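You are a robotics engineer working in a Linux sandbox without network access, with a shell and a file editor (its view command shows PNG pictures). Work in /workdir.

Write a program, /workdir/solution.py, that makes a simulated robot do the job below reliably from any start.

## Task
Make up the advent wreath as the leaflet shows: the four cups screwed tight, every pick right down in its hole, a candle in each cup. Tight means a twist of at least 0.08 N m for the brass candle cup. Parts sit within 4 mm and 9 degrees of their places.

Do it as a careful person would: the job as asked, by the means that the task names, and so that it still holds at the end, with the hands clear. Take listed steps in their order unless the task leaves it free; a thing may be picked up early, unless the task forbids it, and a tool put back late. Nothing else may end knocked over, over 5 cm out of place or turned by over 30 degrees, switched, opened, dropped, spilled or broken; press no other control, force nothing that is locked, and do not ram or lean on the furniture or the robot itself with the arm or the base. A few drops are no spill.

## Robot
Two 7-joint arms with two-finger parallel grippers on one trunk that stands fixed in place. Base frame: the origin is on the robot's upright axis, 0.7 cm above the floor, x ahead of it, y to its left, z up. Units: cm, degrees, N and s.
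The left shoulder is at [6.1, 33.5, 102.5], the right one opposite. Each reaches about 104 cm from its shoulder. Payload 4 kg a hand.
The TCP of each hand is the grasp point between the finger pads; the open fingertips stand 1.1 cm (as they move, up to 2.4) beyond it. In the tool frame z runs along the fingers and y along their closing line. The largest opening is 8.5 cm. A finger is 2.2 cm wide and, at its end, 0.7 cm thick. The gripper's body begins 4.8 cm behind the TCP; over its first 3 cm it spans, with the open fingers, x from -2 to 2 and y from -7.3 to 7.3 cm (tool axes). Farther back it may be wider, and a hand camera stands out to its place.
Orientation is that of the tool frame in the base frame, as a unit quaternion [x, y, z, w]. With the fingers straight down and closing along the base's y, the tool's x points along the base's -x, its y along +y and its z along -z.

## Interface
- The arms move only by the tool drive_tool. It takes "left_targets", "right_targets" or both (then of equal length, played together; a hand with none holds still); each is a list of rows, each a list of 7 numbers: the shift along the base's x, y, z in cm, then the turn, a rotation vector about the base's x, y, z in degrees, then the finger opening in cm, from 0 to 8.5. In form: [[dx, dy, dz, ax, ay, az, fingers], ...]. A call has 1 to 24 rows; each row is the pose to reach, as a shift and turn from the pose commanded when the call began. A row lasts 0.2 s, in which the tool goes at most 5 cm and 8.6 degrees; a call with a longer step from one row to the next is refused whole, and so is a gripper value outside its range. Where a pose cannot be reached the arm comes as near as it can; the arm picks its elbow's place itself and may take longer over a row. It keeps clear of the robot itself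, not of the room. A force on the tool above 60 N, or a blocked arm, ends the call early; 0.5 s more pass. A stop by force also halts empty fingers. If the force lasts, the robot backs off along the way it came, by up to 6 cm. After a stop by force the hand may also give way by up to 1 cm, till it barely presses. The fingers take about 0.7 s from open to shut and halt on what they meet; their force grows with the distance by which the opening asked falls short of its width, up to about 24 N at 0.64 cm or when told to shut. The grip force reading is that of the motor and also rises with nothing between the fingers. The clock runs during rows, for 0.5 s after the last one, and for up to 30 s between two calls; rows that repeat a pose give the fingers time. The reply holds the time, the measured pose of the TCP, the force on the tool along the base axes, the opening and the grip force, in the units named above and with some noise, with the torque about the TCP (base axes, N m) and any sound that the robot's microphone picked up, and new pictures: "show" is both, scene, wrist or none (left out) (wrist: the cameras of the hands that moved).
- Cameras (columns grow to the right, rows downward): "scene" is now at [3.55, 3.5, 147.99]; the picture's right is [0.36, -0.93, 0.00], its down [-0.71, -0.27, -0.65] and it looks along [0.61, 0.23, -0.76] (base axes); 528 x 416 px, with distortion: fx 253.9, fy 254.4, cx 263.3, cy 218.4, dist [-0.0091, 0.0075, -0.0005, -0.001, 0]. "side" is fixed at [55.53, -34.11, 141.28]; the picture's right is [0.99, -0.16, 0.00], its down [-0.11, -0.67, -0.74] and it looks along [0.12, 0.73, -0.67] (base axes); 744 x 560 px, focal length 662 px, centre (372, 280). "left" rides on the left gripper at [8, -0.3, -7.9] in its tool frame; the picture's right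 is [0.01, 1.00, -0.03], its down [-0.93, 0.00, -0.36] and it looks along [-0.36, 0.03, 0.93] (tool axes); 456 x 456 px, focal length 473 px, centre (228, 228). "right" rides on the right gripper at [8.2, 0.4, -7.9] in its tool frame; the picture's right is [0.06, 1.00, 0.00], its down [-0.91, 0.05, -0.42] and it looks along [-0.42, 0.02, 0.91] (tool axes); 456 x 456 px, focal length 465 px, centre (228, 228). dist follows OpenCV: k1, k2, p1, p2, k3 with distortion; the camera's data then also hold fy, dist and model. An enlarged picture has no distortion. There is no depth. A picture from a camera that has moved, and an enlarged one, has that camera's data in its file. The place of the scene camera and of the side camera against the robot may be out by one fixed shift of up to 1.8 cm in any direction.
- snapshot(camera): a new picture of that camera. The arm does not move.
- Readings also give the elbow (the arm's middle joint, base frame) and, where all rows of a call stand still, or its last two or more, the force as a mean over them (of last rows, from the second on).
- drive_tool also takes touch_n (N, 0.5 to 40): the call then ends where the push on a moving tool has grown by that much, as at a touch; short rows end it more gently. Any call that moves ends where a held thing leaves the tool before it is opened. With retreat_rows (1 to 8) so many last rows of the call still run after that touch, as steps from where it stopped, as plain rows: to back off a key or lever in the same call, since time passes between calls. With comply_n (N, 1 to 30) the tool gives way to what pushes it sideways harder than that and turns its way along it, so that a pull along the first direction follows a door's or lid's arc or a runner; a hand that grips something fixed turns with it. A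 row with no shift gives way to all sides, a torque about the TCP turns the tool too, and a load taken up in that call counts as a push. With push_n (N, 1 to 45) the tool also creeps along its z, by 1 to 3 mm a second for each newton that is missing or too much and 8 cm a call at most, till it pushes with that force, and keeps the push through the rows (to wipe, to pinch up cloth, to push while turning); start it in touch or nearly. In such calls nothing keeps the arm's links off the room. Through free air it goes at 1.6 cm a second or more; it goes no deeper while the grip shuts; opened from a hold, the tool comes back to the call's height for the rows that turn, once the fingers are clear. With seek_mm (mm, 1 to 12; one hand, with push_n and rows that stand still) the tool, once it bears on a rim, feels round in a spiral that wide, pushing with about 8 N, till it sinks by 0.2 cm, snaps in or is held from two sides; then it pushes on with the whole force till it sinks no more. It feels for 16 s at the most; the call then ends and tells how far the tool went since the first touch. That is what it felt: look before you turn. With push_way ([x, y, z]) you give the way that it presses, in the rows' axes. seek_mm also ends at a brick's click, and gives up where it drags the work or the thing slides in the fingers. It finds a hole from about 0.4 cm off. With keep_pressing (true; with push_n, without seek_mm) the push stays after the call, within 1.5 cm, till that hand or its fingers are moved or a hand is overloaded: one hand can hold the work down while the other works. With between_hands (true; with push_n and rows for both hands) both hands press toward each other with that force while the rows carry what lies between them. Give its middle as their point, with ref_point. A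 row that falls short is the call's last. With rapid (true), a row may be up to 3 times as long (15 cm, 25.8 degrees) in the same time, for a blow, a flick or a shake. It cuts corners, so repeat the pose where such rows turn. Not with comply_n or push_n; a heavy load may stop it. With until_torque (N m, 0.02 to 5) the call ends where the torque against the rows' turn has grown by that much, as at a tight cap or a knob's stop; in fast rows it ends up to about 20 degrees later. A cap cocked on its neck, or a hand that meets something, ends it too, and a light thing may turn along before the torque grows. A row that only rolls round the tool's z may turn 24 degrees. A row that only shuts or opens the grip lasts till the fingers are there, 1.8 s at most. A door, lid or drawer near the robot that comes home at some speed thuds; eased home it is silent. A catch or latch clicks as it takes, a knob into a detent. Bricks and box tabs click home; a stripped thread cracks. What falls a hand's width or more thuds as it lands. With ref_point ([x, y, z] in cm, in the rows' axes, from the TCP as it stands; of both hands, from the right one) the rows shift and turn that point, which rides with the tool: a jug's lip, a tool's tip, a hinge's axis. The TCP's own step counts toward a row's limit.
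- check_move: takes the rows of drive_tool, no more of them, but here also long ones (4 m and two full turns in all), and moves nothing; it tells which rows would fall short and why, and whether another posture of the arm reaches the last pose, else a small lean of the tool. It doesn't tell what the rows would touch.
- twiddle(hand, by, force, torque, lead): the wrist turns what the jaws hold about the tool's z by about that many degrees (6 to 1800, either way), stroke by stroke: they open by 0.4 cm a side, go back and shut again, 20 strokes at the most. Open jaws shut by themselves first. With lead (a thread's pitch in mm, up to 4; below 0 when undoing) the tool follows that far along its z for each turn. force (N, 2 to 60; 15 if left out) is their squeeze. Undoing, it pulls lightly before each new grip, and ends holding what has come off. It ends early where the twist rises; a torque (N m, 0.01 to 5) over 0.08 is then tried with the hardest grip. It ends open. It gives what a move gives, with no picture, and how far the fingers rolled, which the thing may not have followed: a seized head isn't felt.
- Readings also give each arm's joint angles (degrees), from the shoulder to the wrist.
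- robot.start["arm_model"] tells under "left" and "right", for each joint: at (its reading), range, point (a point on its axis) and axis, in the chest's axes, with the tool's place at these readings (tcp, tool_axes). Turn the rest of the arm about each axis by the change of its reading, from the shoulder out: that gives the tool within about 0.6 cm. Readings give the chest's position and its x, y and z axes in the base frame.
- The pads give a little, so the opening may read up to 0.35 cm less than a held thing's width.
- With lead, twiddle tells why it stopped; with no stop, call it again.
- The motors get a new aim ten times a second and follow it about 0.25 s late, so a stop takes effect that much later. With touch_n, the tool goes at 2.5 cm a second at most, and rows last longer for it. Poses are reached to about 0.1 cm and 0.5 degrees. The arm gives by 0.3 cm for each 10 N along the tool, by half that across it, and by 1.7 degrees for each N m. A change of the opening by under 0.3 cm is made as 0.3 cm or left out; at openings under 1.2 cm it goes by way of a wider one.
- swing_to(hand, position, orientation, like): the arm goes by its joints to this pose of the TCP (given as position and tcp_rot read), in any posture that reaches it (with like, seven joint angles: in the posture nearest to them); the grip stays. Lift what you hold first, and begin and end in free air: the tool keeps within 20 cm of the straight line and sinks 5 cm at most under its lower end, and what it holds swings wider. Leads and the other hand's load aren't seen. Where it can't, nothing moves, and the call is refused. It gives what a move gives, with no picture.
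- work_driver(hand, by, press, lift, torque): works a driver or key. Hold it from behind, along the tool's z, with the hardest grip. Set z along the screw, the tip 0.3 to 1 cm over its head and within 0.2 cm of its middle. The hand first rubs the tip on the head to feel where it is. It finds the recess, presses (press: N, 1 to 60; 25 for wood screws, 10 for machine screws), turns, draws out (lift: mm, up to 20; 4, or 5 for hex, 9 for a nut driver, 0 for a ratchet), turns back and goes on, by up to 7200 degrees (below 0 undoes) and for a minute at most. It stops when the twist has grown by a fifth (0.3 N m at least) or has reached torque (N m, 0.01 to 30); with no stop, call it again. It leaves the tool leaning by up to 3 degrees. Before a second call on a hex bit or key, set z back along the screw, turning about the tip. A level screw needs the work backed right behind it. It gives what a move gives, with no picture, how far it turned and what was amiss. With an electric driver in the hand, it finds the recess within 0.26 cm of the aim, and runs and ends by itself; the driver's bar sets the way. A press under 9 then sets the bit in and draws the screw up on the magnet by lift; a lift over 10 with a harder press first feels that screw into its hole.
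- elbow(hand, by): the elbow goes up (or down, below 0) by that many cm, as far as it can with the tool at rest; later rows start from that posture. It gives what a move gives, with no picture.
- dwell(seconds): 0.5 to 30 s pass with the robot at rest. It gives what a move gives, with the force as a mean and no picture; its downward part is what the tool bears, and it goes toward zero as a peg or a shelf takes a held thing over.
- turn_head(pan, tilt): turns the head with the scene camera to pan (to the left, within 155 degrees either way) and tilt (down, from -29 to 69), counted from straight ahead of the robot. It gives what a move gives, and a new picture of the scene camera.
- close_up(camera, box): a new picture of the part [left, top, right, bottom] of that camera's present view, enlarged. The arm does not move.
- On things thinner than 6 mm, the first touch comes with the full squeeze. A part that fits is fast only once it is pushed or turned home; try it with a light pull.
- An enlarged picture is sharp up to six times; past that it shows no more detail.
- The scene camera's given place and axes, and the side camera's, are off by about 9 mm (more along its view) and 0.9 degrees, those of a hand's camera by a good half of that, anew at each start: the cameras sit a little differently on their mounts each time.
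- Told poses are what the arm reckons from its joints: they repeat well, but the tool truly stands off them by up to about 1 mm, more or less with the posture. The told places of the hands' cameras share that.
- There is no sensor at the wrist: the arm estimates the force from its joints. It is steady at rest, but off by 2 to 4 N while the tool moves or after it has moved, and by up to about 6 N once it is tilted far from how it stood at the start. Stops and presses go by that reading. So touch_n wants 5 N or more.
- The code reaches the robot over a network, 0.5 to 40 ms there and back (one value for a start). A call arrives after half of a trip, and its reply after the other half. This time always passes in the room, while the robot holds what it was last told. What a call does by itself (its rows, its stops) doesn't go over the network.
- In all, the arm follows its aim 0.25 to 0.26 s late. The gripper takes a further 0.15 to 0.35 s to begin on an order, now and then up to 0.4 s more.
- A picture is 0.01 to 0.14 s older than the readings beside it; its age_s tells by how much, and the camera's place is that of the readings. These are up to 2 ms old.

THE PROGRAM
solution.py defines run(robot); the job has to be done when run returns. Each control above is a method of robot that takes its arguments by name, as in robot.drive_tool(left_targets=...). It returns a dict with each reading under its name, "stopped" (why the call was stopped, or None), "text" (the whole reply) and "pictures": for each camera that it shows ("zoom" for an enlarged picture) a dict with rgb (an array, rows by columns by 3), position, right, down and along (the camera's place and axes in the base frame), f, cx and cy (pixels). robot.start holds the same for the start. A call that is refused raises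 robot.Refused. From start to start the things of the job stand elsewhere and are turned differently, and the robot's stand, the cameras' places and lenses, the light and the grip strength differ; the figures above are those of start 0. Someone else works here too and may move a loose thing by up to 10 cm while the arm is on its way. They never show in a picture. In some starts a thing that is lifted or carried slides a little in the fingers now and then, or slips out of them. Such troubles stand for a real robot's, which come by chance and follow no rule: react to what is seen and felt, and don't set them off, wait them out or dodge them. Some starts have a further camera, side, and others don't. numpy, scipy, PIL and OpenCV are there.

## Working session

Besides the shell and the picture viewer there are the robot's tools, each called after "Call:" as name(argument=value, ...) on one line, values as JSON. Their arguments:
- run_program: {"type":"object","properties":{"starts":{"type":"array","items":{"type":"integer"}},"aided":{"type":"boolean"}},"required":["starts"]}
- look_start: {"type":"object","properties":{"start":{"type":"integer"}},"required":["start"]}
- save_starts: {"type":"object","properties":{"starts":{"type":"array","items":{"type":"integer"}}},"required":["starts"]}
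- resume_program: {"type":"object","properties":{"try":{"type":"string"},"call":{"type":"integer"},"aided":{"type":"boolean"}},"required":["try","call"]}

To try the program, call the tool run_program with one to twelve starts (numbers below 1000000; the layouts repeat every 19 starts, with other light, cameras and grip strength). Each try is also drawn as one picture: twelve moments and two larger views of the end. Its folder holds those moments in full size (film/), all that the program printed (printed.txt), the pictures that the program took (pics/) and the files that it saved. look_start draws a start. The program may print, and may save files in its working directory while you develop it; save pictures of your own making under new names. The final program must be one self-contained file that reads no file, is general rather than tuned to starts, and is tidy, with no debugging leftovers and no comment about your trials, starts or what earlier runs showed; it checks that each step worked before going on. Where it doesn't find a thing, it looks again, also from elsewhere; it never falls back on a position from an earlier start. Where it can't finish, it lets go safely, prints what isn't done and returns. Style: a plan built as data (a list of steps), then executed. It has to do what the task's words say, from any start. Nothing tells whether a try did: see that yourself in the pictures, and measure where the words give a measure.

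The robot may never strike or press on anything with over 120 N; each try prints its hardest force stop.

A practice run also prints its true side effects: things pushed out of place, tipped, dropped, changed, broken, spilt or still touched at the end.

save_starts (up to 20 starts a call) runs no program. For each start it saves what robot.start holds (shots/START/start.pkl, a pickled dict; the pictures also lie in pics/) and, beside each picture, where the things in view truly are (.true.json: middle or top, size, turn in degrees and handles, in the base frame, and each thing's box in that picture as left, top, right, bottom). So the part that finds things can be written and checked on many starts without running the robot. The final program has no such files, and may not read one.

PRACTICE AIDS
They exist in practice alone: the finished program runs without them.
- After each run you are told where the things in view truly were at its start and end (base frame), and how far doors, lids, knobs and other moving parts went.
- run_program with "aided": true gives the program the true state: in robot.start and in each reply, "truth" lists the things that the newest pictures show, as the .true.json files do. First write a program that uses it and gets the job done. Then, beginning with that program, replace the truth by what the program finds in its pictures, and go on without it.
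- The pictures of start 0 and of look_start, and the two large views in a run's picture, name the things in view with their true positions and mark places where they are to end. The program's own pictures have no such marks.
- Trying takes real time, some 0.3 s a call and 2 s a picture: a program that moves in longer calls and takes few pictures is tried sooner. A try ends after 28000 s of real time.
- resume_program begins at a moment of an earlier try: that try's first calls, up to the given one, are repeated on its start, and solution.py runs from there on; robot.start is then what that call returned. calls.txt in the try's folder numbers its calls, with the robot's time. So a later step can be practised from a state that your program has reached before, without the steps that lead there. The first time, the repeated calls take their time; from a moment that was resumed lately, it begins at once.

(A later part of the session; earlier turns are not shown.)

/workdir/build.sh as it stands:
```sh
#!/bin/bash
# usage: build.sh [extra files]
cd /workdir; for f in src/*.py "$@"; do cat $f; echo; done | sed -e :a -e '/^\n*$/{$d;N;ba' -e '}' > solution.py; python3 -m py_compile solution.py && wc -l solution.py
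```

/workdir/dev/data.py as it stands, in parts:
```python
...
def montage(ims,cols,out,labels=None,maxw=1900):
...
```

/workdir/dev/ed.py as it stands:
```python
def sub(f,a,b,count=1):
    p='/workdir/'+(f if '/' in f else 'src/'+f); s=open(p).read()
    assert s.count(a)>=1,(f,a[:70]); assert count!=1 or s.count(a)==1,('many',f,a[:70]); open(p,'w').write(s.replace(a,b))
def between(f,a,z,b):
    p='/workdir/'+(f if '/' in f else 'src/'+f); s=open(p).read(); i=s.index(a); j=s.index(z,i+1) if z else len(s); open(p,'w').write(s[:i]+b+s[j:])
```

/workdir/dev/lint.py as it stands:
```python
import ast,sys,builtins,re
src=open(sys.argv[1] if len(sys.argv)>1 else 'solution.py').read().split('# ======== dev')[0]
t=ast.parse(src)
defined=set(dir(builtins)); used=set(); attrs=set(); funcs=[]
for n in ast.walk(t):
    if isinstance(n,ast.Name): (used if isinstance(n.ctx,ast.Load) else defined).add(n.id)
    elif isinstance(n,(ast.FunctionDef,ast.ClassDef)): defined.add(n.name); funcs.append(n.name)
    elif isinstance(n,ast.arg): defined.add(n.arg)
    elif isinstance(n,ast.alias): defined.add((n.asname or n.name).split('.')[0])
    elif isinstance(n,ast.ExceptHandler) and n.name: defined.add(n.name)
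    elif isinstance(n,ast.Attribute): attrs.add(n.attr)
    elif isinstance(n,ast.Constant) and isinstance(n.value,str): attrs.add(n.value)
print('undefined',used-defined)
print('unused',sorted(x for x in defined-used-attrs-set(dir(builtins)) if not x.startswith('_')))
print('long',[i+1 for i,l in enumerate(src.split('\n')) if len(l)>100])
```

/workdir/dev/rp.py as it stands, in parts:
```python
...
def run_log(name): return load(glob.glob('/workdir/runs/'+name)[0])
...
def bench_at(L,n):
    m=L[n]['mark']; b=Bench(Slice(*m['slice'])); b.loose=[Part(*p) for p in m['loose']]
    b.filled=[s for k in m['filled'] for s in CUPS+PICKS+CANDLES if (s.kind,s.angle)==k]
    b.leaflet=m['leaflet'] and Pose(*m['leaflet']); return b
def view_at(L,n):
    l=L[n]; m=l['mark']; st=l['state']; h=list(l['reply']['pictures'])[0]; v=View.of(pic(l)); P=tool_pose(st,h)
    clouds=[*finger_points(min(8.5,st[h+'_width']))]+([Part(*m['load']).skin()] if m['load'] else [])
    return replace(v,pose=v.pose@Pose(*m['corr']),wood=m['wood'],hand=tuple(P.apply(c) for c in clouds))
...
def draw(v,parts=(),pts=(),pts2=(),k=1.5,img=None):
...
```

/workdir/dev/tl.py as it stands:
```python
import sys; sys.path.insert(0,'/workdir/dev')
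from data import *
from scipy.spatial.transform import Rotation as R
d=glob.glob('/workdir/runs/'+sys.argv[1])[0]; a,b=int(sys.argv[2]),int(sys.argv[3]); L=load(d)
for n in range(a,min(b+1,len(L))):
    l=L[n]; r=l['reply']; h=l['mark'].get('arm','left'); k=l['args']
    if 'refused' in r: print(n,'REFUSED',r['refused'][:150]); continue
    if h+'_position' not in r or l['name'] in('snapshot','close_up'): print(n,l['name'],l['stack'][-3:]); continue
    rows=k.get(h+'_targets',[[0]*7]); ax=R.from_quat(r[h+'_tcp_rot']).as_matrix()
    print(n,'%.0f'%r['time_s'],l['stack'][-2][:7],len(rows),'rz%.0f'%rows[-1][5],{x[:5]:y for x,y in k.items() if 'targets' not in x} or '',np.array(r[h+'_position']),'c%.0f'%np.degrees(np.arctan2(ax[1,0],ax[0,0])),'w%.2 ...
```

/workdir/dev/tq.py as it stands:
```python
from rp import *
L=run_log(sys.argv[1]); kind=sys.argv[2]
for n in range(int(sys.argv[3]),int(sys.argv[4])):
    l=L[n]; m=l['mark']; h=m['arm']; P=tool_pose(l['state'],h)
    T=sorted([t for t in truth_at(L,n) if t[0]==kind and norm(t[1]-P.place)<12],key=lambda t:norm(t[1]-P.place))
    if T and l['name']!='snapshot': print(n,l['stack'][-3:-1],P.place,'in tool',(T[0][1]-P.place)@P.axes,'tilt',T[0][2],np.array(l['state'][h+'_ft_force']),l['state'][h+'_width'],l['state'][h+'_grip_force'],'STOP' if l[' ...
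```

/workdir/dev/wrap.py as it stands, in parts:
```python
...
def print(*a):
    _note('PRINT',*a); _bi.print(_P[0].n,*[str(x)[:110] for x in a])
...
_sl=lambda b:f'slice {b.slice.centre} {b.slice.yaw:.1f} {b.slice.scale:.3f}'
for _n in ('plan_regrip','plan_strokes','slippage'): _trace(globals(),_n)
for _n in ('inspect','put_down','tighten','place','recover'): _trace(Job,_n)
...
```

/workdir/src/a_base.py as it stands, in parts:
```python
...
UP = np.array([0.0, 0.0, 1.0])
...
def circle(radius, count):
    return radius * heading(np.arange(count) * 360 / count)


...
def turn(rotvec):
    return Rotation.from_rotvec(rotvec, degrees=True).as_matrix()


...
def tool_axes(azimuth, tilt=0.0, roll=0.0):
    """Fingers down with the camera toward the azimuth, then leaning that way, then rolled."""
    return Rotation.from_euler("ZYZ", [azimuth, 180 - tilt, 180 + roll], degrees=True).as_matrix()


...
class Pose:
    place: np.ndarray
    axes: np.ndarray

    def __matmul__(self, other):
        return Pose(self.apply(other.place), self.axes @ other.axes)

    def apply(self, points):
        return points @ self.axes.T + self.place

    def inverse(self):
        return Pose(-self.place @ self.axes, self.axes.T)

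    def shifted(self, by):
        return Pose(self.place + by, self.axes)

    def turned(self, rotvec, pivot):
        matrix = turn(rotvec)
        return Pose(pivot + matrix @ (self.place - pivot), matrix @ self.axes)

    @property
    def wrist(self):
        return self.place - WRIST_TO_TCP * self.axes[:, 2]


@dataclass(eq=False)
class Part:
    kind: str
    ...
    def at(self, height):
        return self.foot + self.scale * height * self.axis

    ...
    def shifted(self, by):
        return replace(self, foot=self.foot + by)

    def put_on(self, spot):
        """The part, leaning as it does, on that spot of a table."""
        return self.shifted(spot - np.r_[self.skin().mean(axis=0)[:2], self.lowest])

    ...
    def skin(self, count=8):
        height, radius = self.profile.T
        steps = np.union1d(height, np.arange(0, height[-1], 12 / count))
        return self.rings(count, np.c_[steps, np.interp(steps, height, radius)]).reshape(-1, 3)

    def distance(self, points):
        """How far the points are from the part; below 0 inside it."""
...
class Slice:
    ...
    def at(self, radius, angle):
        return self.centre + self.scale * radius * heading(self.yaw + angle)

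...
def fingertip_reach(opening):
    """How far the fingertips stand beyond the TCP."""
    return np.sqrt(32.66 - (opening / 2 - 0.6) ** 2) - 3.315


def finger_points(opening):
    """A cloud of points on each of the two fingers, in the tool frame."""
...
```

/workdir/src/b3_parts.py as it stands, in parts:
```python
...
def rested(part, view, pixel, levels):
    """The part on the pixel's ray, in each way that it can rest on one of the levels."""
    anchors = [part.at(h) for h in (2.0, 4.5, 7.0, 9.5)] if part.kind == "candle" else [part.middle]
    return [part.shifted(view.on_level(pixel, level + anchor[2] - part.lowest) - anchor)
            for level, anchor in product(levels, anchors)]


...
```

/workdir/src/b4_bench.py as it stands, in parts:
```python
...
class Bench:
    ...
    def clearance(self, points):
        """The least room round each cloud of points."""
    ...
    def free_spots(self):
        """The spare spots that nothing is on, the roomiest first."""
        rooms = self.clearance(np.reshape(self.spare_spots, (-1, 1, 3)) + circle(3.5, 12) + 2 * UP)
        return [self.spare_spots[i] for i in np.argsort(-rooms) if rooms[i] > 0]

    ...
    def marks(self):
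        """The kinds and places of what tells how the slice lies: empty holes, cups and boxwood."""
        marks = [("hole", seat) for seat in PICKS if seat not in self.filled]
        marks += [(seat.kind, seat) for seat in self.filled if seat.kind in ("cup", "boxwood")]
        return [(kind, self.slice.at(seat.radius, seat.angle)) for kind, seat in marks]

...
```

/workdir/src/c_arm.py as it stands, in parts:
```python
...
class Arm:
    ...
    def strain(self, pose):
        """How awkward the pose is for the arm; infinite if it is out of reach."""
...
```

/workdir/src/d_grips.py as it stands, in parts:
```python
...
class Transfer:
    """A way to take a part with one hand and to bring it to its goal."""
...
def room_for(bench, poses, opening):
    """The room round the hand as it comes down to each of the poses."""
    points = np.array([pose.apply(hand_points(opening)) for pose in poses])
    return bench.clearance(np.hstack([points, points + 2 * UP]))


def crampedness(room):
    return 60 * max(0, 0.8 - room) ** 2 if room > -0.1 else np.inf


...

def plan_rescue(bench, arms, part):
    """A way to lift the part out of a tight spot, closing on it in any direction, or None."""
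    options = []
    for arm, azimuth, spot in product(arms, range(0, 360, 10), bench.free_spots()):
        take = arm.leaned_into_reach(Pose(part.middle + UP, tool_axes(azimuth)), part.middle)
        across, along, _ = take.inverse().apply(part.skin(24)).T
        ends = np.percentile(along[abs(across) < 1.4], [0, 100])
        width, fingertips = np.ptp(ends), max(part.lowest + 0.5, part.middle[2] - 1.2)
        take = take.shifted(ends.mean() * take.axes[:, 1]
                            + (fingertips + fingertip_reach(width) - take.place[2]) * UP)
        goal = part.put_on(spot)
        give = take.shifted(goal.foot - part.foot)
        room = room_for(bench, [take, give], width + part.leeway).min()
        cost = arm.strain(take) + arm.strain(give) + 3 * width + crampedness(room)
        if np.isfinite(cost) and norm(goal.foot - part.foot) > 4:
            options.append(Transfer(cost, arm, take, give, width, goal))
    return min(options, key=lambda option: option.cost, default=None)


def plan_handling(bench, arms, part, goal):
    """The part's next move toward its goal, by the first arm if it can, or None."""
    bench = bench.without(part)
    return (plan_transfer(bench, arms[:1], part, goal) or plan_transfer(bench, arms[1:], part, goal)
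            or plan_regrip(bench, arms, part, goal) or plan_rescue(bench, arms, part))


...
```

```bash
cd /workdir/dev && cat > t2.py <<'E'
from ed import *
between('d_grips.py','def plan_rescue','def plan_handling','''def loose_grip(part, point, axes):
    """The tool with these axes round that point of the part, and the width that it closes on."""
    across, along, _ = ((part.skin(24) - point) @ axes).T
    ends = np.percentile(along[abs(across) < 1.4], [0, 100])
    width = np.ptp(ends)
    pose = Pose(point + axes @ [0, ends.mean(), 1.0 - fingertip_reach(width)], axes)
    too_low = part.lowest + 0.3 - pose.apply(finger_points(width))[..., 2].min()
    return pose.shifted(np.clip(too_low, 0, 0.6) * UP), width


def plan_rescue(bench, arms, part):
    """A way to lift the part out of a tight spot, closing on it in any direction, or None."""
    rests = [part.put_on(spot) for spot in bench.free_spots() if part.distance(spot) > 2]
    best = None
    for point, azimuth, lean in product(part.anchors, range(0, 360, 15),
                                        [0 * UP, *circle(12, 6), *circle(26, 12), *circle(40, 12)]):
        take, width = loose_grip(part, point, turn(lean) @ tool_axes(azimuth))
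        arm = min(arms, key=lambda arm: arm.strain(take))
        cost = arm.strain(take) + 3 * width
        if cost > (best.cost if best else 50) or width > 1.6 * part.width:
            continue
        cost += crampedness(room_for(bench, [take], width + part.leeway)[0])
        for rest in rests if np.isfinite(cost) else []:
            give = take.shifted(rest.foot - part.foot)
            room = min(room_for(bench, [give], width + 1)[0], bench.clearance(rest.skin()))
            total = cost + arm.strain(give) + crampedness(room)
            if total < (best.cost if best else np.inf):
                best = Transfer(total, arm, take, give, width, rest)
    return best


''')
sub('a_base.py','''    @property
    def lowest(self):''','''    @property
    def anchors(self):
        """Points on the axis, enough of them to stand for the whole body."""
        return [self.at(h) for h in (2, 4.5, 7, 9.5)] if self.kind == "candle" else [self.middle]

    @property
    def lowest(self):''')
sub('b3_parts.py','''    anchors = [part.at(h) for h in (2.0, 4.5, 7.0, 9.5)] if part.kind == "candle" else [part.middle]
''','')
sub('b3_parts.py','product(levels, anchors)','product(levels, part.anchors)')
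E
python3 t2.py; time OMP_NUM_THREADS=1 OPENBLAS_NUM_THREADS=1 python3 t_rec.py 1
```

```text
cup [(('ok', 1), 16), (('ok', 2), 25), (('ok', 3), 2)]
ball [(('ok', 1), 4), (('ok', 2), 16)]
cone [(('ok', 1), 8), (('ok', 2), 11), (('ok', 3), 1)]
boxwood [(('ok', 1), 4), (('ok', 2), 23), (('ok', 3), 13), (('ok', 4), 1)]
candle [(('none', 0), 8), (('ok', 1), 12), (('ok', 2), 18), (('ok', 3), 3)]
candle -135 none 0 014_start17 843 [14. 10. -4.] 90@89
candle -135 none 0 /014_start9 606 [  6. -11.  -4.] 90@-163
candle -45 none 0 014_start17 787 [11. -7. -4.] 90@75
candle -45 none 0 /014_start2 776 [ 15. -13.  -4.] 90@-95
candle 45 none 0 /014_start2 795 [14.  0. -4.] 90@-71
candle 135 none 0 /014_start5 615 [ 1. 12. -4.] 90@170
candle 135 none 0 /014_start9 624 [ 1. 16. -4.] 90@17
candle 135 none 0 /017_start7 616 [12. -2. -4.] 90@-102
real	4m3.405s
user	7m28.419s
sys	0m0.777s
```

```bash
cd /workdir && ./build.sh && python3 dev/lint.py; sed -i "s/for _n in ('plan_regrip','plan_strokes','slippage')/for _n in ('plan_regrip','plan_rescue','plan_strokes','slippage')/" dev/wrap.py && ./build.sh dev/wrap.py dev/drops.py
```

```text
1775 solution.py
undefined set()
unused ['run']
long []
1865 solution.py
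```

Call:
run_program(starts=[67,69,71], aided=true)

```text
start 67: the program ran to its end; ended at 1958 s after 1057 calls; force stops 0; side effects: none; picture: runs/019_start67/film.png
truly, at the start (base frame, cm): large birch slice middle [68.9, 15.4, 76.9], turned -71.0 degrees; tall red candle middle [55.5, 37.6, 79.9], turned 17.0 degrees; tall red candle middle [62.0, 39.0, 79.9], turned -87.0 degrees; tall red candle middle [68.5, 40.4, 79.9], turned -155.0 degrees; tall red candle middle [75.1, 41.8, 79.9], turned 154.0 degrees; silver ball pick middle [51.5, 29.2, 77.3], turned -144.0 degrees; boxwood pick middle [58.6, -11.0, 77.3], turned 6.0 degrees; frosted cone pick middle [58.1, 30.4, 77.6], turned -180.0 degrees; boxwood pick middle [65.7, -8.8, 77.3], turned -174.0 degrees; silver ball pick middle [64.7, 31.6, 77.3], turned 126.0 degrees; boxwood pick middle [72.8, -6.5, 77.3], turned 107.0 degrees; frosted cone pick middle [71.2, 32.8, 77.6], turned 123.0 degrees; boxwood pick middle [79.9, -4.2, 77.3], turned -105.0 degrees; brass candle cup middle [51.0, 21.8, 75.6], turned -76.0 degrees; brass candle cup middle [50.5, 13.0, 75.6], turned -82.0 degrees; brass candle cup middle [51.5, 7.3, 75.6], turned -73.0 degrees
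truly, at the end (base frame, cm): large birch slice middle [69.1, 16.6, 76.9], turned -91.0 degrees; tall red candle middle [74.1, 11.5, 85.3], turned -11.0 degrees; tall red candle middle [74.3, 21.6, 85.3], turned -105.0 degrees; tall red candle middle [63.9, 11.7, 85.3], turned 178.0 degrees; tall red candle middle [64.0, 21.9, 85.3], turned 128.0 degrees; silver ball pick middle [69.0, 13.7, 79.6], turned -145.0 degrees; boxwood pick middle [77.1, 16.5, 79.6], turned 0.0 degrees; frosted cone pick middle [72.0, 16.6, 79.9], turned -177.0 degrees; boxwood pick middle [69.2, 24.6, 79.6], turned 129.0 degrees; silver ball pick middle [69.1, 19.6, 79.6], turned 135.0 degrees; boxwood pick middle [61.1, 16.8, 79.6], turned -103.0 degrees; frosted cone pick middle [66.1, 16.7, 79.9], turned 113.0 degrees; boxwood pick middle [68.9, 8.7, 79.6], turned -122.0 degrees; brass candle cup middle [74.3, 21.7, 80.4], turned 123.0 degrees; brass candle cup middle [64.0, 21.9, 80.4], turned 80.0 degrees; brass candle cup middle [74.1, 11.4, 80.4], turned 126.0 degrees
54 place: the cup slipped out of the fingers
211 place: the cup slipped out of the fingers
224 place: the cup has been moved
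515 place: the cone has slid in the fingers
560 place: the cone has slid in the fingers
697 place: the boxwood has slid in the fingers
798 place: the boxwood slipped out of the fingers
844 place: the boxwood at -90 degrees does not go right down
1039 The wreath is made up.
real 1515 cpu 117

start 69: the program ran to its end; ended at 1841 s after 959 calls; force stops 0; side effects: none; picture: runs/019_start69/film.png
truly, at the start (base frame, cm): large birch slice middle [70.1, -0.8, 76.6], turned -83.0 degrees; tall red candle middle [58.9, 24.5, 80.1], turned -90.0 degrees; tall red candle middle [66.5, 24.9, 80.1], turned -103.0 degrees; tall red candle middle [74.0, 25.2, 80.1], turned -165.0 degrees; tall red candle middle [81.6, 25.6, 80.1], turned 153.0 degrees; silver ball pick middle [54.4, 17.3, 77.1], turned -53.0 degrees; boxwood pick middle [55.8, -22.9, 77.1], turned -116.0 degrees; frosted cone pick middle [62.0, 17.0, 77.4], turned 153.0 degrees; boxwood pick middle [63.8, -20.1, 77.1], turned -91.0 degrees; silver ball pick middle [69.5, 16.8, 77.1], turned 133.0 degrees; boxwood pick middle [71.7, -17.4, 77.1], turned -50.0 degrees; frosted cone pick middle [77.1, 16.6, 77.4], turned 83.0 degrees; boxwood pick middle [79.7, -14.6, 77.1], turned 131.0 degrees; brass candle cup middle [53.1, 6.2, 75.2], turned 46.0 degrees; brass candle cup middle [51.6, -1.9, 75.2], turned 61.0 degrees; brass candle cup middle [54.8, -7.3, 75.2], turned -87.0 degrees
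truly, at the end (base frame, cm): large birch slice middle [70.0, -0.8, 76.6], turned -84.0 degrees; tall red candle middle [76.4, -5.9, 86.1], turned -118.0 degrees; tall red candle middle [66.5, 24.9, 80.1], turned -109.0 degrees; tall red candle middle [74.0, 25.2, 80.1], turned 163.0 degrees; tall red candle middle [81.5, 25.7, 80.1], turned 138.0 degrees; silver ball pick middle [70.4, -4.1, 79.7], turned -89.0 degrees; boxwood pick middle [79.0, 0.2, 79.7], turned -99.0 degrees; frosted cone pick middle [73.3, -0.4, 80.0], turned 152.0 degrees; boxwood pick middle [69.1, 8.2, 79.7], turned -55.0 degrees; silver ball pick middle [69.7, 2.5, 79.7], turned 152.0 degrees; boxwood pick middle [71.0, -9.8, 79.7], turned -50.0 degrees; frosted cone pick middle [66.7, -1.1, 80.0], turned 84.0 degrees; boxwood pick middle [61.0, -1.8, 79.7], turned 159.0 degrees; brass candle cup middle [64.9, -7.2, 80.6], turned -69.0 degrees; brass candle cup middle [76.4, -5.9, 80.6], turned -66.0 degrees; brass candle cup middle [63.6, 4.4, 80.6], turned 163.0 degrees
54 place: the cup has slid in the fingers
196 place: the cup slipped out of the fingers
209 place: the cup has been moved
230 place: the cup slipped out of the fingers
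751 place: the candle has slid in the fingers
772 place: the candle has slid in the fingers
793 place: the candle has slid in the fingers
814 place: the candle has slid in the fingers
836 place: the candle has slid in the fingers
859 place: the candle has slid in the fingers
880 place: the candle has slid in the fingers
901 place: the candle has slid in the fingers
922 place: the candle has slid in the fingers
943 place: the candle has slid in the fingers
949 Not done: place the candle at 45 degrees
949 Not done: place the candle at -135 degrees
949 Not done: place the candle at 135 degrees
949 Not done: check_wreath
real 1420 cpu 117

start 71: the program ran to its end; ended at 1987 s after 914 calls; force stops 0; side effects: none; picture: runs/019_start71/film.png
truly, at the start (base frame, cm): large birch slice middle [67.7, -5.2, 76.0], turned -100.0 degrees; tall red candle middle [56.0, 20.9, 79.1], turned -141.0 degrees; tall red candle middle [62.4, 23.3, 79.1], turned -30.0 degrees; tall red candle middle [68.8, 25.6, 79.1], turned 60.0 degrees; tall red candle middle [75.1, 28.0, 79.1], turned -92.0 degrees; silver ball pick middle [60.7, 8.9, 76.4], turned 169.0 degrees; boxwood pick middle [55.8, -23.8, 76.4], turned 128.0 degrees; frosted cone pick middle [67.3, 10.5, 76.7], turned -164.0 degrees; boxwood pick middle [63.3, -24.3, 76.4], turned -75.0 degrees; silver ball pick middle [73.9, 12.2, 76.4], turned -70.0 degrees; boxwood pick middle [70.8, -24.7, 76.4], turned 159.0 degrees; frosted cone pick middle [80.5, 13.8, 76.7], turned -67.0 degrees; boxwood pick middle [78.4, -25.2, 76.4], turned 155.0 degrees; brass candle cup middle [52.1, 9.0, 74.7], turned -108.0 degrees; brass candle cup middle [52.1, 1.6, 74.7], turned -67.0 degrees; brass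 candle cup middle [53.1, -4.9, 74.7], turned -158.0 degrees
truly, at the end (base frame, cm): large birch slice middle [67.7, -5.1, 76.0], turned -101.0 degrees; tall red candle middle [56.0, 20.9, 79.1], turned -141.0 degrees; tall red candle middle [62.4, 23.3, 79.1], turned -30.0 degrees; tall red candle middle [68.8, 25.6, 79.1], turned 60.0 degrees; tall red candle middle [75.1, 28.0, 79.1], turned -92.0 degrees; silver ball pick middle [60.5, 9.1, 76.4], turned 171.0 degrees; boxwood pick middle [55.8, -23.8, 76.4], turned 128.0 degrees; frosted cone pick middle [70.6, -5.6, 79.0], turned 175.0 degrees; boxwood pick middle [63.3, -24.3, 76.4], turned -75.0 degrees; silver ball pick middle [73.9, 12.2, 76.4], turned -70.0 degrees; boxwood pick middle [70.8, -24.7, 76.4], turned 159.0 degrees; frosted cone pick middle [52.8, 2.4, 74.6], turned 86.0 degrees; boxwood pick middle [78.4, -25.2, 76.4], turned 155.0 degrees; brass candle cup middle [63.6, 1.0, 79.6], turned 159.0 degrees; brass candle cup middle [71.8, -11.2, 79.6], turned -98.0 degrees; brass candle cup middle [61.6, -9.2, 79.6], turned -171.0 degrees
55 place: the cup slipped out of the fingers
158 place: the cup slipped out of the fingers
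403 place: the slice has been moved
427 place: the slice has been moved
451 place: the slice has been moved
475 place: the slice has been moved
499 place: the slice has been moved
614 place: the cone is no longer where it was
654 place: the cone has slid in the fingers
676 place: the cone slipped out of the fingers
727 place: the right hand fell short (out of reach)
751 place: the right hand fell short (out of reach)
775 place: the right hand fell short (out of reach)
799 place: the right hand fell short (out of reach)
823 place: the right hand fell short (out of reach)
847 place: the right hand fell short (out of reach)
871 place: the right hand fell short (out of reach)
897 place: the slice has been moved
905 Not done: place the cone at 180 degrees
905 Not done: place the ball at -90 degrees
905 Not done: place the ball at 90 degrees
905 Not done: place the boxwood at 0 degrees
905 Not done: place the boxwood at 90 degrees
905 Not done: place the boxwood at -90 degrees
905 Not done: place the boxwood at 180 degrees
905 Not done: place the candle at -45 degrees
905 Not done: place the candle at 45 degrees
905 Not done: place the candle at -135 degrees
905 Not done: place the candle at 135 degrees
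905 Not done: check_wreath
real 1775 cpu 105
```

```bash
cd /workdir && awk '$1>=700 && $1<=795' runs/019_start69/notes.txt | grep -v -E "relocate" | cut -c1-200; echo; awk '$1>=385 && $1<=430 || $1>=495 && $1<=535 || $1>=600 && $1<=620|| $1>=674 && $1<=752' runs/019_start71/notes.txt | grep -v "slippage" | cut -c1-200; echo; grep -E "relocate" runs/019_start67/notes.txt | awk '{y=$(NF-5); if ((y-p)^2>1) print; p=y}' | cut -c1-200
```

```text
 704 1398.9 slippage (  boxwood[ 79.61 -14.44  77.88]) -> 0.00  calls 0 cpu 0.1
 704 1398.9 take ( boxwood[ 79.62 -14.54  74.29] T(1.7 right [ 79.33 -14.53  79.48]l15@-3c-3 [60.67 -1.88 81.78]l15@24c24)) -> None right w 1.01 calls 7 cpu 0.2
 706 1401.9 slippage (  boxwood[54.55 -4.67 77.66]) -> 0.00  calls 0 cpu 0.1
 708 1404.6 slippage (  boxwood[60.95 -1.79 80.75]) -> 0.00  calls 0 cpu 0.1
 712 1415.8 insert ( the boxwood at 180 degrees ) -> None off [0.05 0.02 0.28] f [-1.3  3.2  2.3] calls 6 cpu 0.1
 716 1421.0 place ( the boxwood at 180 degrees) -> None  calls 23 cpu 4.7
 720 1427.9 inspect ( candle[59.03 24.58 73.64]) -> candle[58.8  24.49 74.1 ]  calls 4 cpu 1.4
 727 1437.9 slippage (  candle[58.81 24.53 77.57]) -> 0.00  calls 0 cpu 0.1
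 727 1437.9 take ( candle[58.8  24.49 74.1 ] T(2.3 right [58.57 24.21 82.88]l20@51c51 [75.98 -6.12 88.81]l20@24c24)) -> None right w 0.98 calls 7 cpu 0.2
 729 1441.5 slippage (  candle[ 76.45 -12.5   79.94]) -> 0.00  calls 0 cpu 0.1
 731 1443.6 slippage (  candle[76.45 -5.87 84.27]) -> 0.00  calls 0 cpu 0.1
 735 1454.8 insert ( the candle at -45 degrees ) -> None off [-0.02 -0.01  0.16] f [-1.9  2.1  0.7] calls 6 cpu 0.1
 739 1459.1 place ( the candle at -45 degrees) -> None  calls 23 cpu 3.7
 744 1469.3 inspect ( candle[66.71 24.92 73.64]) -> candle[66.52 24.89 74.13]  calls 4 cpu 1.3
 751 1479.3 slippage (  candle[66.51 24.81 77.72]) -> 3.30  calls 0 cpu 0.1
 751 1479.3 take ( candle[66.52 24.89 74.13] T(1.6 left [66.16 24.96 82.91]l20@-12c-12 [74.77  5.72 88.81]l20@-21c-21)) FAILED
 751 1479.3 place ( the candle at 45 degrees) FAILED
 751 1479.3 PRINT place: the candle has slid in the fingers
 756 1489.8 put_down ( [66.22 24.96 86.32]l20@-13c-12 [51.4  -1.68 85.53]l20@-13c-12 [ 53.15 -14.37  85.53]l20@-13c-12 [52.75  6.23 85.53]l20@-13c-12 [54.59 -7.1  85.53]l20@-13c-12) -> None  calls 4 c
 761 1500.8 recover () -> None  calls 10 cpu 1.4
 765 1506.2 inspect ( candle[66.53 24.93 73.68]) -> candle[66.53 24.94 74.11]  calls 4 cpu 1.2
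 772 1516.7 slippage (  candle[66.57 24.93 77.67]) -> 3.80  calls 0 cpu 0.1
 772 1516.7 take ( candle[66.53 24.94 74.11] T(1.6 left [66.17 25.01 82.88]l20@-12c-12 [74.86  5.71 88.81]l20@-21c-21)) FAILED
 772 1516.7 place ( the candle at 45 degrees) FAILED
 772 1516.7 PRINT place: the candle has slid in the fingers
 777 1527.4 put_down ( [66.13 25.02 86.64]l20@-12c-12 [51.29 -1.7  85.88]l20@-12c-12 [ 53.04 -14.39  85.88]l20@-12c-12 [52.64  6.21 85.88]l20@-12c-12 [54.48 -7.12 85.88]l20@-12c-12) -> None  calls 4 c
 782 1538.2 recover () -> None  calls 10 cpu 1.4
 786 1543.7 inspect ( candle[74.02 25.23 73.64]) -> candle[74.06 25.23 74.09]  calls 4 cpu 1.2
 792 1552.2 SLIDE candle 1.97
 793 1557.5 slippage (  candle[74.09 25.19 77.59]) -> 3.30  calls 0 cpu 0.1
 793 1557.5 take ( candle[74.06 25.23 74.09] T(1.6 left [73.69 25.25 82.86]l20@-3c-3 [74.9   5.7  88.81]l20@-21c-21)) FAILED
 793 1557.5 place ( the candle at 45 degrees) FAILED
 793 1557.5 PRINT place: the candle has slid in the fingers

 385  758.3 take ( cup[51.71  2.67 75.31]<103@-28 T(5.1 right [53.95  1.49 76.41]l3@152c152 [51.16  1.57 76.44]l5@0c0)) -> None right w 1.03 calls 8 cpu 0.2
 389  771.1 put_down ( [51.2   1.57 76.43]l5@0c0) -> None  calls 4 cpu 0.0
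 394  780.9 inspect ( cup[53.76  1.54 75.44]<105@180) -> cup[53.71  1.63 75.01]<100@-179  calls 4 cpu 2.0
 401  795.7 take ( cup[53.71  1.63 75.01]<100@-179 T(27.7 left [49.81  1.54 75.53]l55@1c1 [64.08  1.88 81.87]l45@-118c62)) -> None left w 1.03 calls 7 cpu 0.2
 403  801.0 relocate (  [63.53  0.84 78.12] 2) -> False slice [67.74 -5.17 78.12] -10.0 0.966 calls 0 cpu 0.1
 403  801.0 place ( the cup at 135 degrees) FAILED
 403  801.0 PRINT place: the slice has been moved
 408  816.1 put_down ( [49.88  1.5  75.58]l55@1c1 [49.94  1.52 75.95]l55@1c1 [49.81  8.92 75.95]l55@1c1 [50.95 -4.92 75.95]l55@1c1) -> None  calls 4 cpu 0.0
 410  833.4 swing_home (left) -> None  calls 1 cpu 0.0
 412  837.5 relocate (  [67.74 -5.17 78.12] 15) -> True slice [67.68 -5.22 78.12] -9.8 0.966 calls 0 cpu 0.3
 414  839.9 recover () -> None  calls 11 cpu 1.2
 418  845.2 inspect ( cup[53.74  1.59 75.04]<100@-179) -> cup[53.78  1.67 74.99]<99@-179  calls 4 cpu 1.6
 425  859.1 take ( cup[53.78  1.67 74.99]<99@-179 T(27.6 left [49.88  1.57 75.54]l54@1c1 [63.99  1.82 81.87]l45@-118c62)) -> None left w 1.03 calls 7 cpu 0.2
 427  864.3 relocate (  [63.44  0.78 78.12] 2) -> False slice [67.68 -5.22 78.12] -9.8 0.966 calls 0 cpu 0.1
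 427  864.3 place ( the cup at 135 degrees) FAILED
 427  864.3 PRINT place: the slice has been moved
 497 1050.2 take ( cup[53.95  1.64 75.01]<99@-180 T(25.6 left [50.06  1.61 75.6 ]l54@0c0 [64.07  1.82 81.87]l45@-118c62)) -> None left w 1.03 calls 7 cpu 0.2
 499 1055.5 relocate (  [63.52  0.78 78.12] 2) -> False slice [67.75 -5.21 78.12] -9.8 0.966 calls 0 cpu 0.1
 499 1055.5 place ( the cup at 135 degrees) FAILED
 499 1055.5 PRINT place: the slice has been moved
 504 1070.7 put_down ( [50.08  1.58 75.62]l54@1c1 [49.9   1.53 75.97]l54@1c1 [49.78  8.92 75.97]l54@1c1 [50.91 -4.92 75.97]l54@1c1) -> None  calls 4 cpu 0.0
 506 1087.7 swing_home (left) -> None  calls 1 cpu 0.0
 508 1091.7 relocate (  [67.75 -5.21 78.12] 15) -> True slice [67.78 -5.23 78.12] -9.7 0.966 calls 0 cpu 0.3
 510 1094.1 recover () -> None  calls 11 cpu 1.2
 514 1099.4 inspect ( cup[54.03  1.63 75.02]<99@-180) -> cup[54.06  1.68 75.05]<99@-179  calls 4 cpu 2.0
 514 1099.4 plan_regrip ( (left right) cup[54.06  1.68 75.05]<99@-179 cup[63.54  0.76 78.12]) -> T(54.0 left [50.43  1.63 75.9 ]l39@1c-179 [51.52  2.74 76.73]l60@-55c-55)  calls 0 cpu 0.5
 522 1114.5 take ( cup[54.06  1.68 75.05]<99@-179 T(54.0 left [50.43  1.63 75.9 ]l39@1c-179 [51.52  2.74 76.73]l60@-55c-55)) -> None left w 1.03 calls 8 cpu 0.2
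 527 1128.3 put_down ( [51.5   2.77 76.7 ]l60@-55c-55) -> None  calls 5 cpu 0.0
 529 1139.6 swing_home (left) -> None  calls 1 cpu 0.0
 533 1146.6 inspect ( cup[52.33  1.55 73.35]) -> cup[52.32  1.88 73.1 ]  calls 4 cpu 1.9
 605 1295.7 run_down (S(left [63.53  0.9  82.12]l0@101c101 sweep 260 turned 1136)) -> None 0.22 calls 45 cpu 0.2
 609 1301.8 relocate (  [67.74 -5.12 78.12] 15) -> True slice [67.77 -5.05 78.12] -10.8 0.966 calls 0 cpu 0.3
 609 1301.8 tighten ( the cup at 135 degrees) -> None  calls 56 cpu 1.3
 614 1312.0 inspect ( cone[44.7   0.46 73.59]) FAILED
 614 1312.0 place ( the cone at 0 degrees) FAILED
 614 1312.0 PRINT place: the cone is no longer where it was
 617 1320.6 relocate (  [67.77 -5.05 78.12] 15) -> True slice [67.79 -5.   78.12] -11.0 0.966 calls 0 cpu 0.3
 619 1323.3 recover () -> None  calls 5 cpu 0.9
 675 1420.0 take ( cone[80.66 13.63 73.65] T(1.8 left [80.21 13.72 78.58]l20@-11c-11 [64.41 -4.22 81.11]l20@-38c-38)) -> None left w 0.99 calls 7 cpu 0.2
 676 1420.0 DROP cone [55.71 -2.45 88.04]
 676 1426.2 place ( the cone at 180 degrees) FAILED
 676 1426.2 PRINT place: the cone slipped out of the fingers
 681 1436.4 relocate (  [67.71 -5.08 78.12] 15) -> True slice [67.75 -5.05 78.12] -10.7 0.966 calls 0 cpu 0.3
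 683 1439.3 recover () -> None  calls 7 cpu 1.7
 700 1464.3 inspect ( cone[52.26  8.29 77.01]<121@-29) -> cone[52.1   8.29 76.45]<120@-27  calls 4 cpu 1.3
 700 1464.3 plan_regrip ( (right left) cone[52.1   8.29 76.45]<120@-27 cone[64.8  -4.49 76.18]) -> T(54.8 right [55.14  6.74 75.92]l10@153c-27 [52.42  1.57 76.21]l20@180c-180)  calls 0 cpu 0.5
 707 1474.7 take ( cone[52.1   8.29 76.45]<120@-27 T(54.8 right [55.14  6.74 75.92]l10@153c-27 [52.42  1.57 76.21]l20@180c-180)) -> None right w 0.99 calls 7 cpu 0.2
 712 1490.2 put_down ( [52.38  1.57 76.16]l20@180c-180) -> None  calls 5 cpu 0.1
 718 1505.7 inspect ( cone[55.64  1.62 74.56]<90@-180) -> cone[55.74  1.64 74.69]<95@178  calls 4 cpu 1.4
 725 1519.5 take ( cone[55.74  1.64 74.69]<95@178 T(28.4 right [50.92  1.79 75.32]l60@-2c-2 [64.48 -3.79 80.95]l35@-65c115)) -> None right w 1.01 calls 7 cpu 0.2
 727 1527.7 place ( the cone at 180 degrees) FAILED
 727 1527.7 PRINT place: the right hand fell short (out of reach)
 732 1541.4 put_down ( [50.95  1.85 75.35]l60@-2c-1 [50.84  1.61 75.8 ]l60@-2c-1 [50.71  9.   75.8 ]l60@-2c-1 [51.85 -4.84 75.8 ]l60@-2c-1) -> None  calls 4 cpu 0.0
 734 1558.2 swing_home (right) -> None  calls 1 cpu 0.0
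 736 1562.1 relocate (  [67.75 -5.05 78.12] 15) -> True slice [67.76 -5.01 78.12] -11.0 0.966 calls 0 cpu 0.3
 738 1564.2 recover () -> None  calls 11 cpu 0.9
 742 1569.9 inspect ( cone[55.79  1.74 74.69]<95@179) -> cone[55.78  1.79 74.58]<92@178  calls 4 cpu 1.4
 749 1582.4 take ( cone[55.78  1.79 74.58]<92@178 T(25.2 right [50.99  1.96 75.45]l57@-2c-2 [64.49 -3.74 80.95]l35@-65c115)) -> None right w 1.01 calls 7 cpu 0.2
 751 1590.7 place ( the cone at 180 degrees) FAILED
 751 1590.7 PRINT place: the right hand fell short (out of reach)

  59  121.3 relocate (  [68.9  15.23 78.84] 15) -> True slice [68.8  15.41 78.84] 18.9 0.958 calls 0 cpu 0.0
 199  363.4 relocate (  [68.81 15.39 78.84] 15) -> True slice [69.2  16.45 78.84] 5.0 0.958 calls 0 cpu 0.2
 328  609.5 relocate (  [69.25 16.47 78.84] 15) -> True slice [68.99 16.55 78.84] 1.5 0.958 calls 0 cpu 0.2
 423  791.0 relocate (  [68.96 16.57 78.84] 15) -> True slice [69.07 16.58 78.84] -1.3 0.958 calls 0 cpu 0.3
```

```bash
cd /workdir/dev && python3 tq.py 019_start69 candle 746 756 | cut -c1-160;  python3 tq.py 019_start69 candle 810 816 | cut -c1-160; python3 tl.py 019_start67 180 197 | cut -c1-130; python3 tl.py 019_start71 726 727; cat > t1.py <<'E'
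from rp import *
ims=[];lab=[]
for r,ks in (('019_start69',(749,751,725,727)),('019_start71',(399,401,403,725))):
  L=run_log(r)
  for k in ks:
    b=bench_at(L,k+1); v=view_at(L,k)
    ims.append(draw(v,b.loose+b.seated,[p for _,p in b.marks()],k=1)); lab.append(f"{k} {L[k]['stack'][-4:]}")
montage(ims,4,'/workdir/v/a.png',lab)
for n in (725,726,727): print(L[n]['state']['right_joint angles'],L[n]['reply']['text'][-300:].split('\n')[-1])
E
python3 t1.py
```

```text
747 ['grip', 'feel'] [66.23 24.96 82.93] in tool [-0.71 -0.01  2.75] tilt 0 [ 0.4 -0.2 -0.1] 3.97 0.2 
748 ['grip', 'fingers'] [66.22 24.96 83.02] in tool [-0.73 -0.01  2.84] tilt 0 [ 0.4 -0.3 -0.3] 2.36 38.3 
750 ['take', 'move'] [66.22 24.92 86.61] in tool [-0.72  0.04  2.84] tilt 0 [ 0.1  0.7 -1.8] 2.36 37.8 
752 ['empty_hand', 'move'] [66.23 24.91 89.62] in tool [-0.73  0.04  2.84] tilt 0 [ 0.8  0.4 -2. ] 2.36 37.8 
753 ['travel', 'move'] [66.24 24.92 89.25] in tool [-0.75  0.05  2.87] tilt 0 [ 1.1  0.5 -1.3] 2.36 37.3 
754 ['put_down', 'feel'] [66.24 25.04 85.87] in tool [-0.77 -0.03  2.88] tilt 0 [ 0.3  1.1 -1.4] 2.36 37.8 
755 ['let_go', 'fingers'] [66.24 25.04 85.87] in tool [-1.73 -0.04  5.51] tilt 0 [ 0.4  1.  -1.1] 3.32 0.0 
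810 ['grip', 'feel'] [73.64 25.35 82.88] in tool [-0.61  0.02  2.74] tilt 0 [ 0.1  0.7 -0.6] 3.91 0.1 
811 ['grip', 'fingers'] [73.63 25.32 82.91] in tool [-0.61  0.    2.77] tilt 0 [0.4 0.3 1. ] 2.36 38.2 
813 ['take', 'move'] [73.65 25.38 86.44] in tool [-0.64 -0.03  2.79] tilt 0 [ 0.4  1.2 -2.6] 2.36 37.8 
815 ['empty_hand', 'move'] [73.63 25.39 89.46] in tool [-0.63 -0.02  2.81] tilt 0 [ 0.2  1.2 -2.1] 2.36 37.6 
180 335 turn_to 3 rz-5  [74.96 11.98 82.77] c28 w2.56 [-0.1 -0.7 -0.3] tz-0.07  
181 336 turn_to 3 rz-5  [74.95 12.01 82.77] c23 w2.56 [ 0.6 -2.1  1. ] tz-0.01  
182 338 turn_to 3 rz-5  [74.91 12.05 82.79] c18 w2.56 [-0.2 -1.5 -0.4] tz0.19  
183 339 turn_to 3 rz-5  [74.9  12.08 82.79] c13 w2.56 [ 1.2 -1.4  0.4] tz0.31  
184 340 turn_to 3 rz-5  [74.9  12.13 82.79] c8 w2.56 [ 0.8 -3.3  1.3] tz0.26  
185 341 turn_to 3 rz-5  [74.9  12.17 82.78] c3 w2.56 [ 1.2 -1.1  1.1] tz0.22  
186 342 turn_to 3 rz-5  [74.83 12.1  82.76] c-1 w2.56 [-1.8 -4.1 -0.2] tz0.69  
187 345 turn_to 12 rz-75 {'until': 0.2} [75.01 12.34 82.73] c-77 w2.56 [-4.9 -2.3  0.3] tz0.13  
188 347 fingers 1 rz0  [75.01 12.34 82.74] c-77 w4.64 [-0.8  0.  -0.4] tz-0.06  
189 351 regrip 19 rz120  [75.   11.92 82.75] c43 w4.64 [ 0.3 -1.4  2.3] tz0.12  
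190 352 fingers 1 rz0  [74.98 11.94 82.78] c43 w2.64 [-0.4 -1.3  2. ] tz0.12  
191 354 turn_to 3 rz-5  [74.98 11.95 82.77] c38 w2.64 [ 1.4 -1.   1.2] tz0.19  
192 355 turn_to 3 rz-5  [74.96 11.9  82.77] c33 w2.60 [-0.5 -2.   1.1] tz0.06  
193 356 turn_to 3 rz-5  [75.   11.94 82.76] c29 w2.52 [ 2.3 -4.   1.3] tz0.57  
194 357 turn_to 3 rz-5  [74.83 11.84 82.76] c24 w2.56 [-1.7 -2.3  1.4] tz0.53  
195 358 turn_to 3 rz-5  [74.81 11.81 82.75] c19 w2.60 [-0.4 -3.9  0.7] tz0.56  
196 359 fingers 1 rz0  [74.9  12.08 82.74] c17 w3.60 [-0.7 -0.4  1.1] tz0.00  
197 360 move 4 rz-0  [74.91 12.14 88.34] c18 w3.60 [ 0.3 -1.6  0.9] tz0.16  
726 1527 move 24 rz85  [60.45 -2.05 86.27] c76 w2.88 [-1.5 -1.6  0.5] tz0.07  
727 1528 move 2 rz-0  [60.46 -2.01 84.74] c76 w2.88 [-1.5 -2.3  0.4] tz0.16  
[92.6, 65.9, 43.6, 115.6, -64.8, -21.1, -12.8] taken
[21.0, 64.8, -58.7, 72.9, -94.2, -90.7, 175.1] head pan, tilt: [11.9, 48.9]
[21.2, 65.9, -57.9, 73.4, -93.5, -89.6, 173.9] head pan, tilt: [11.9, 48.9]
```

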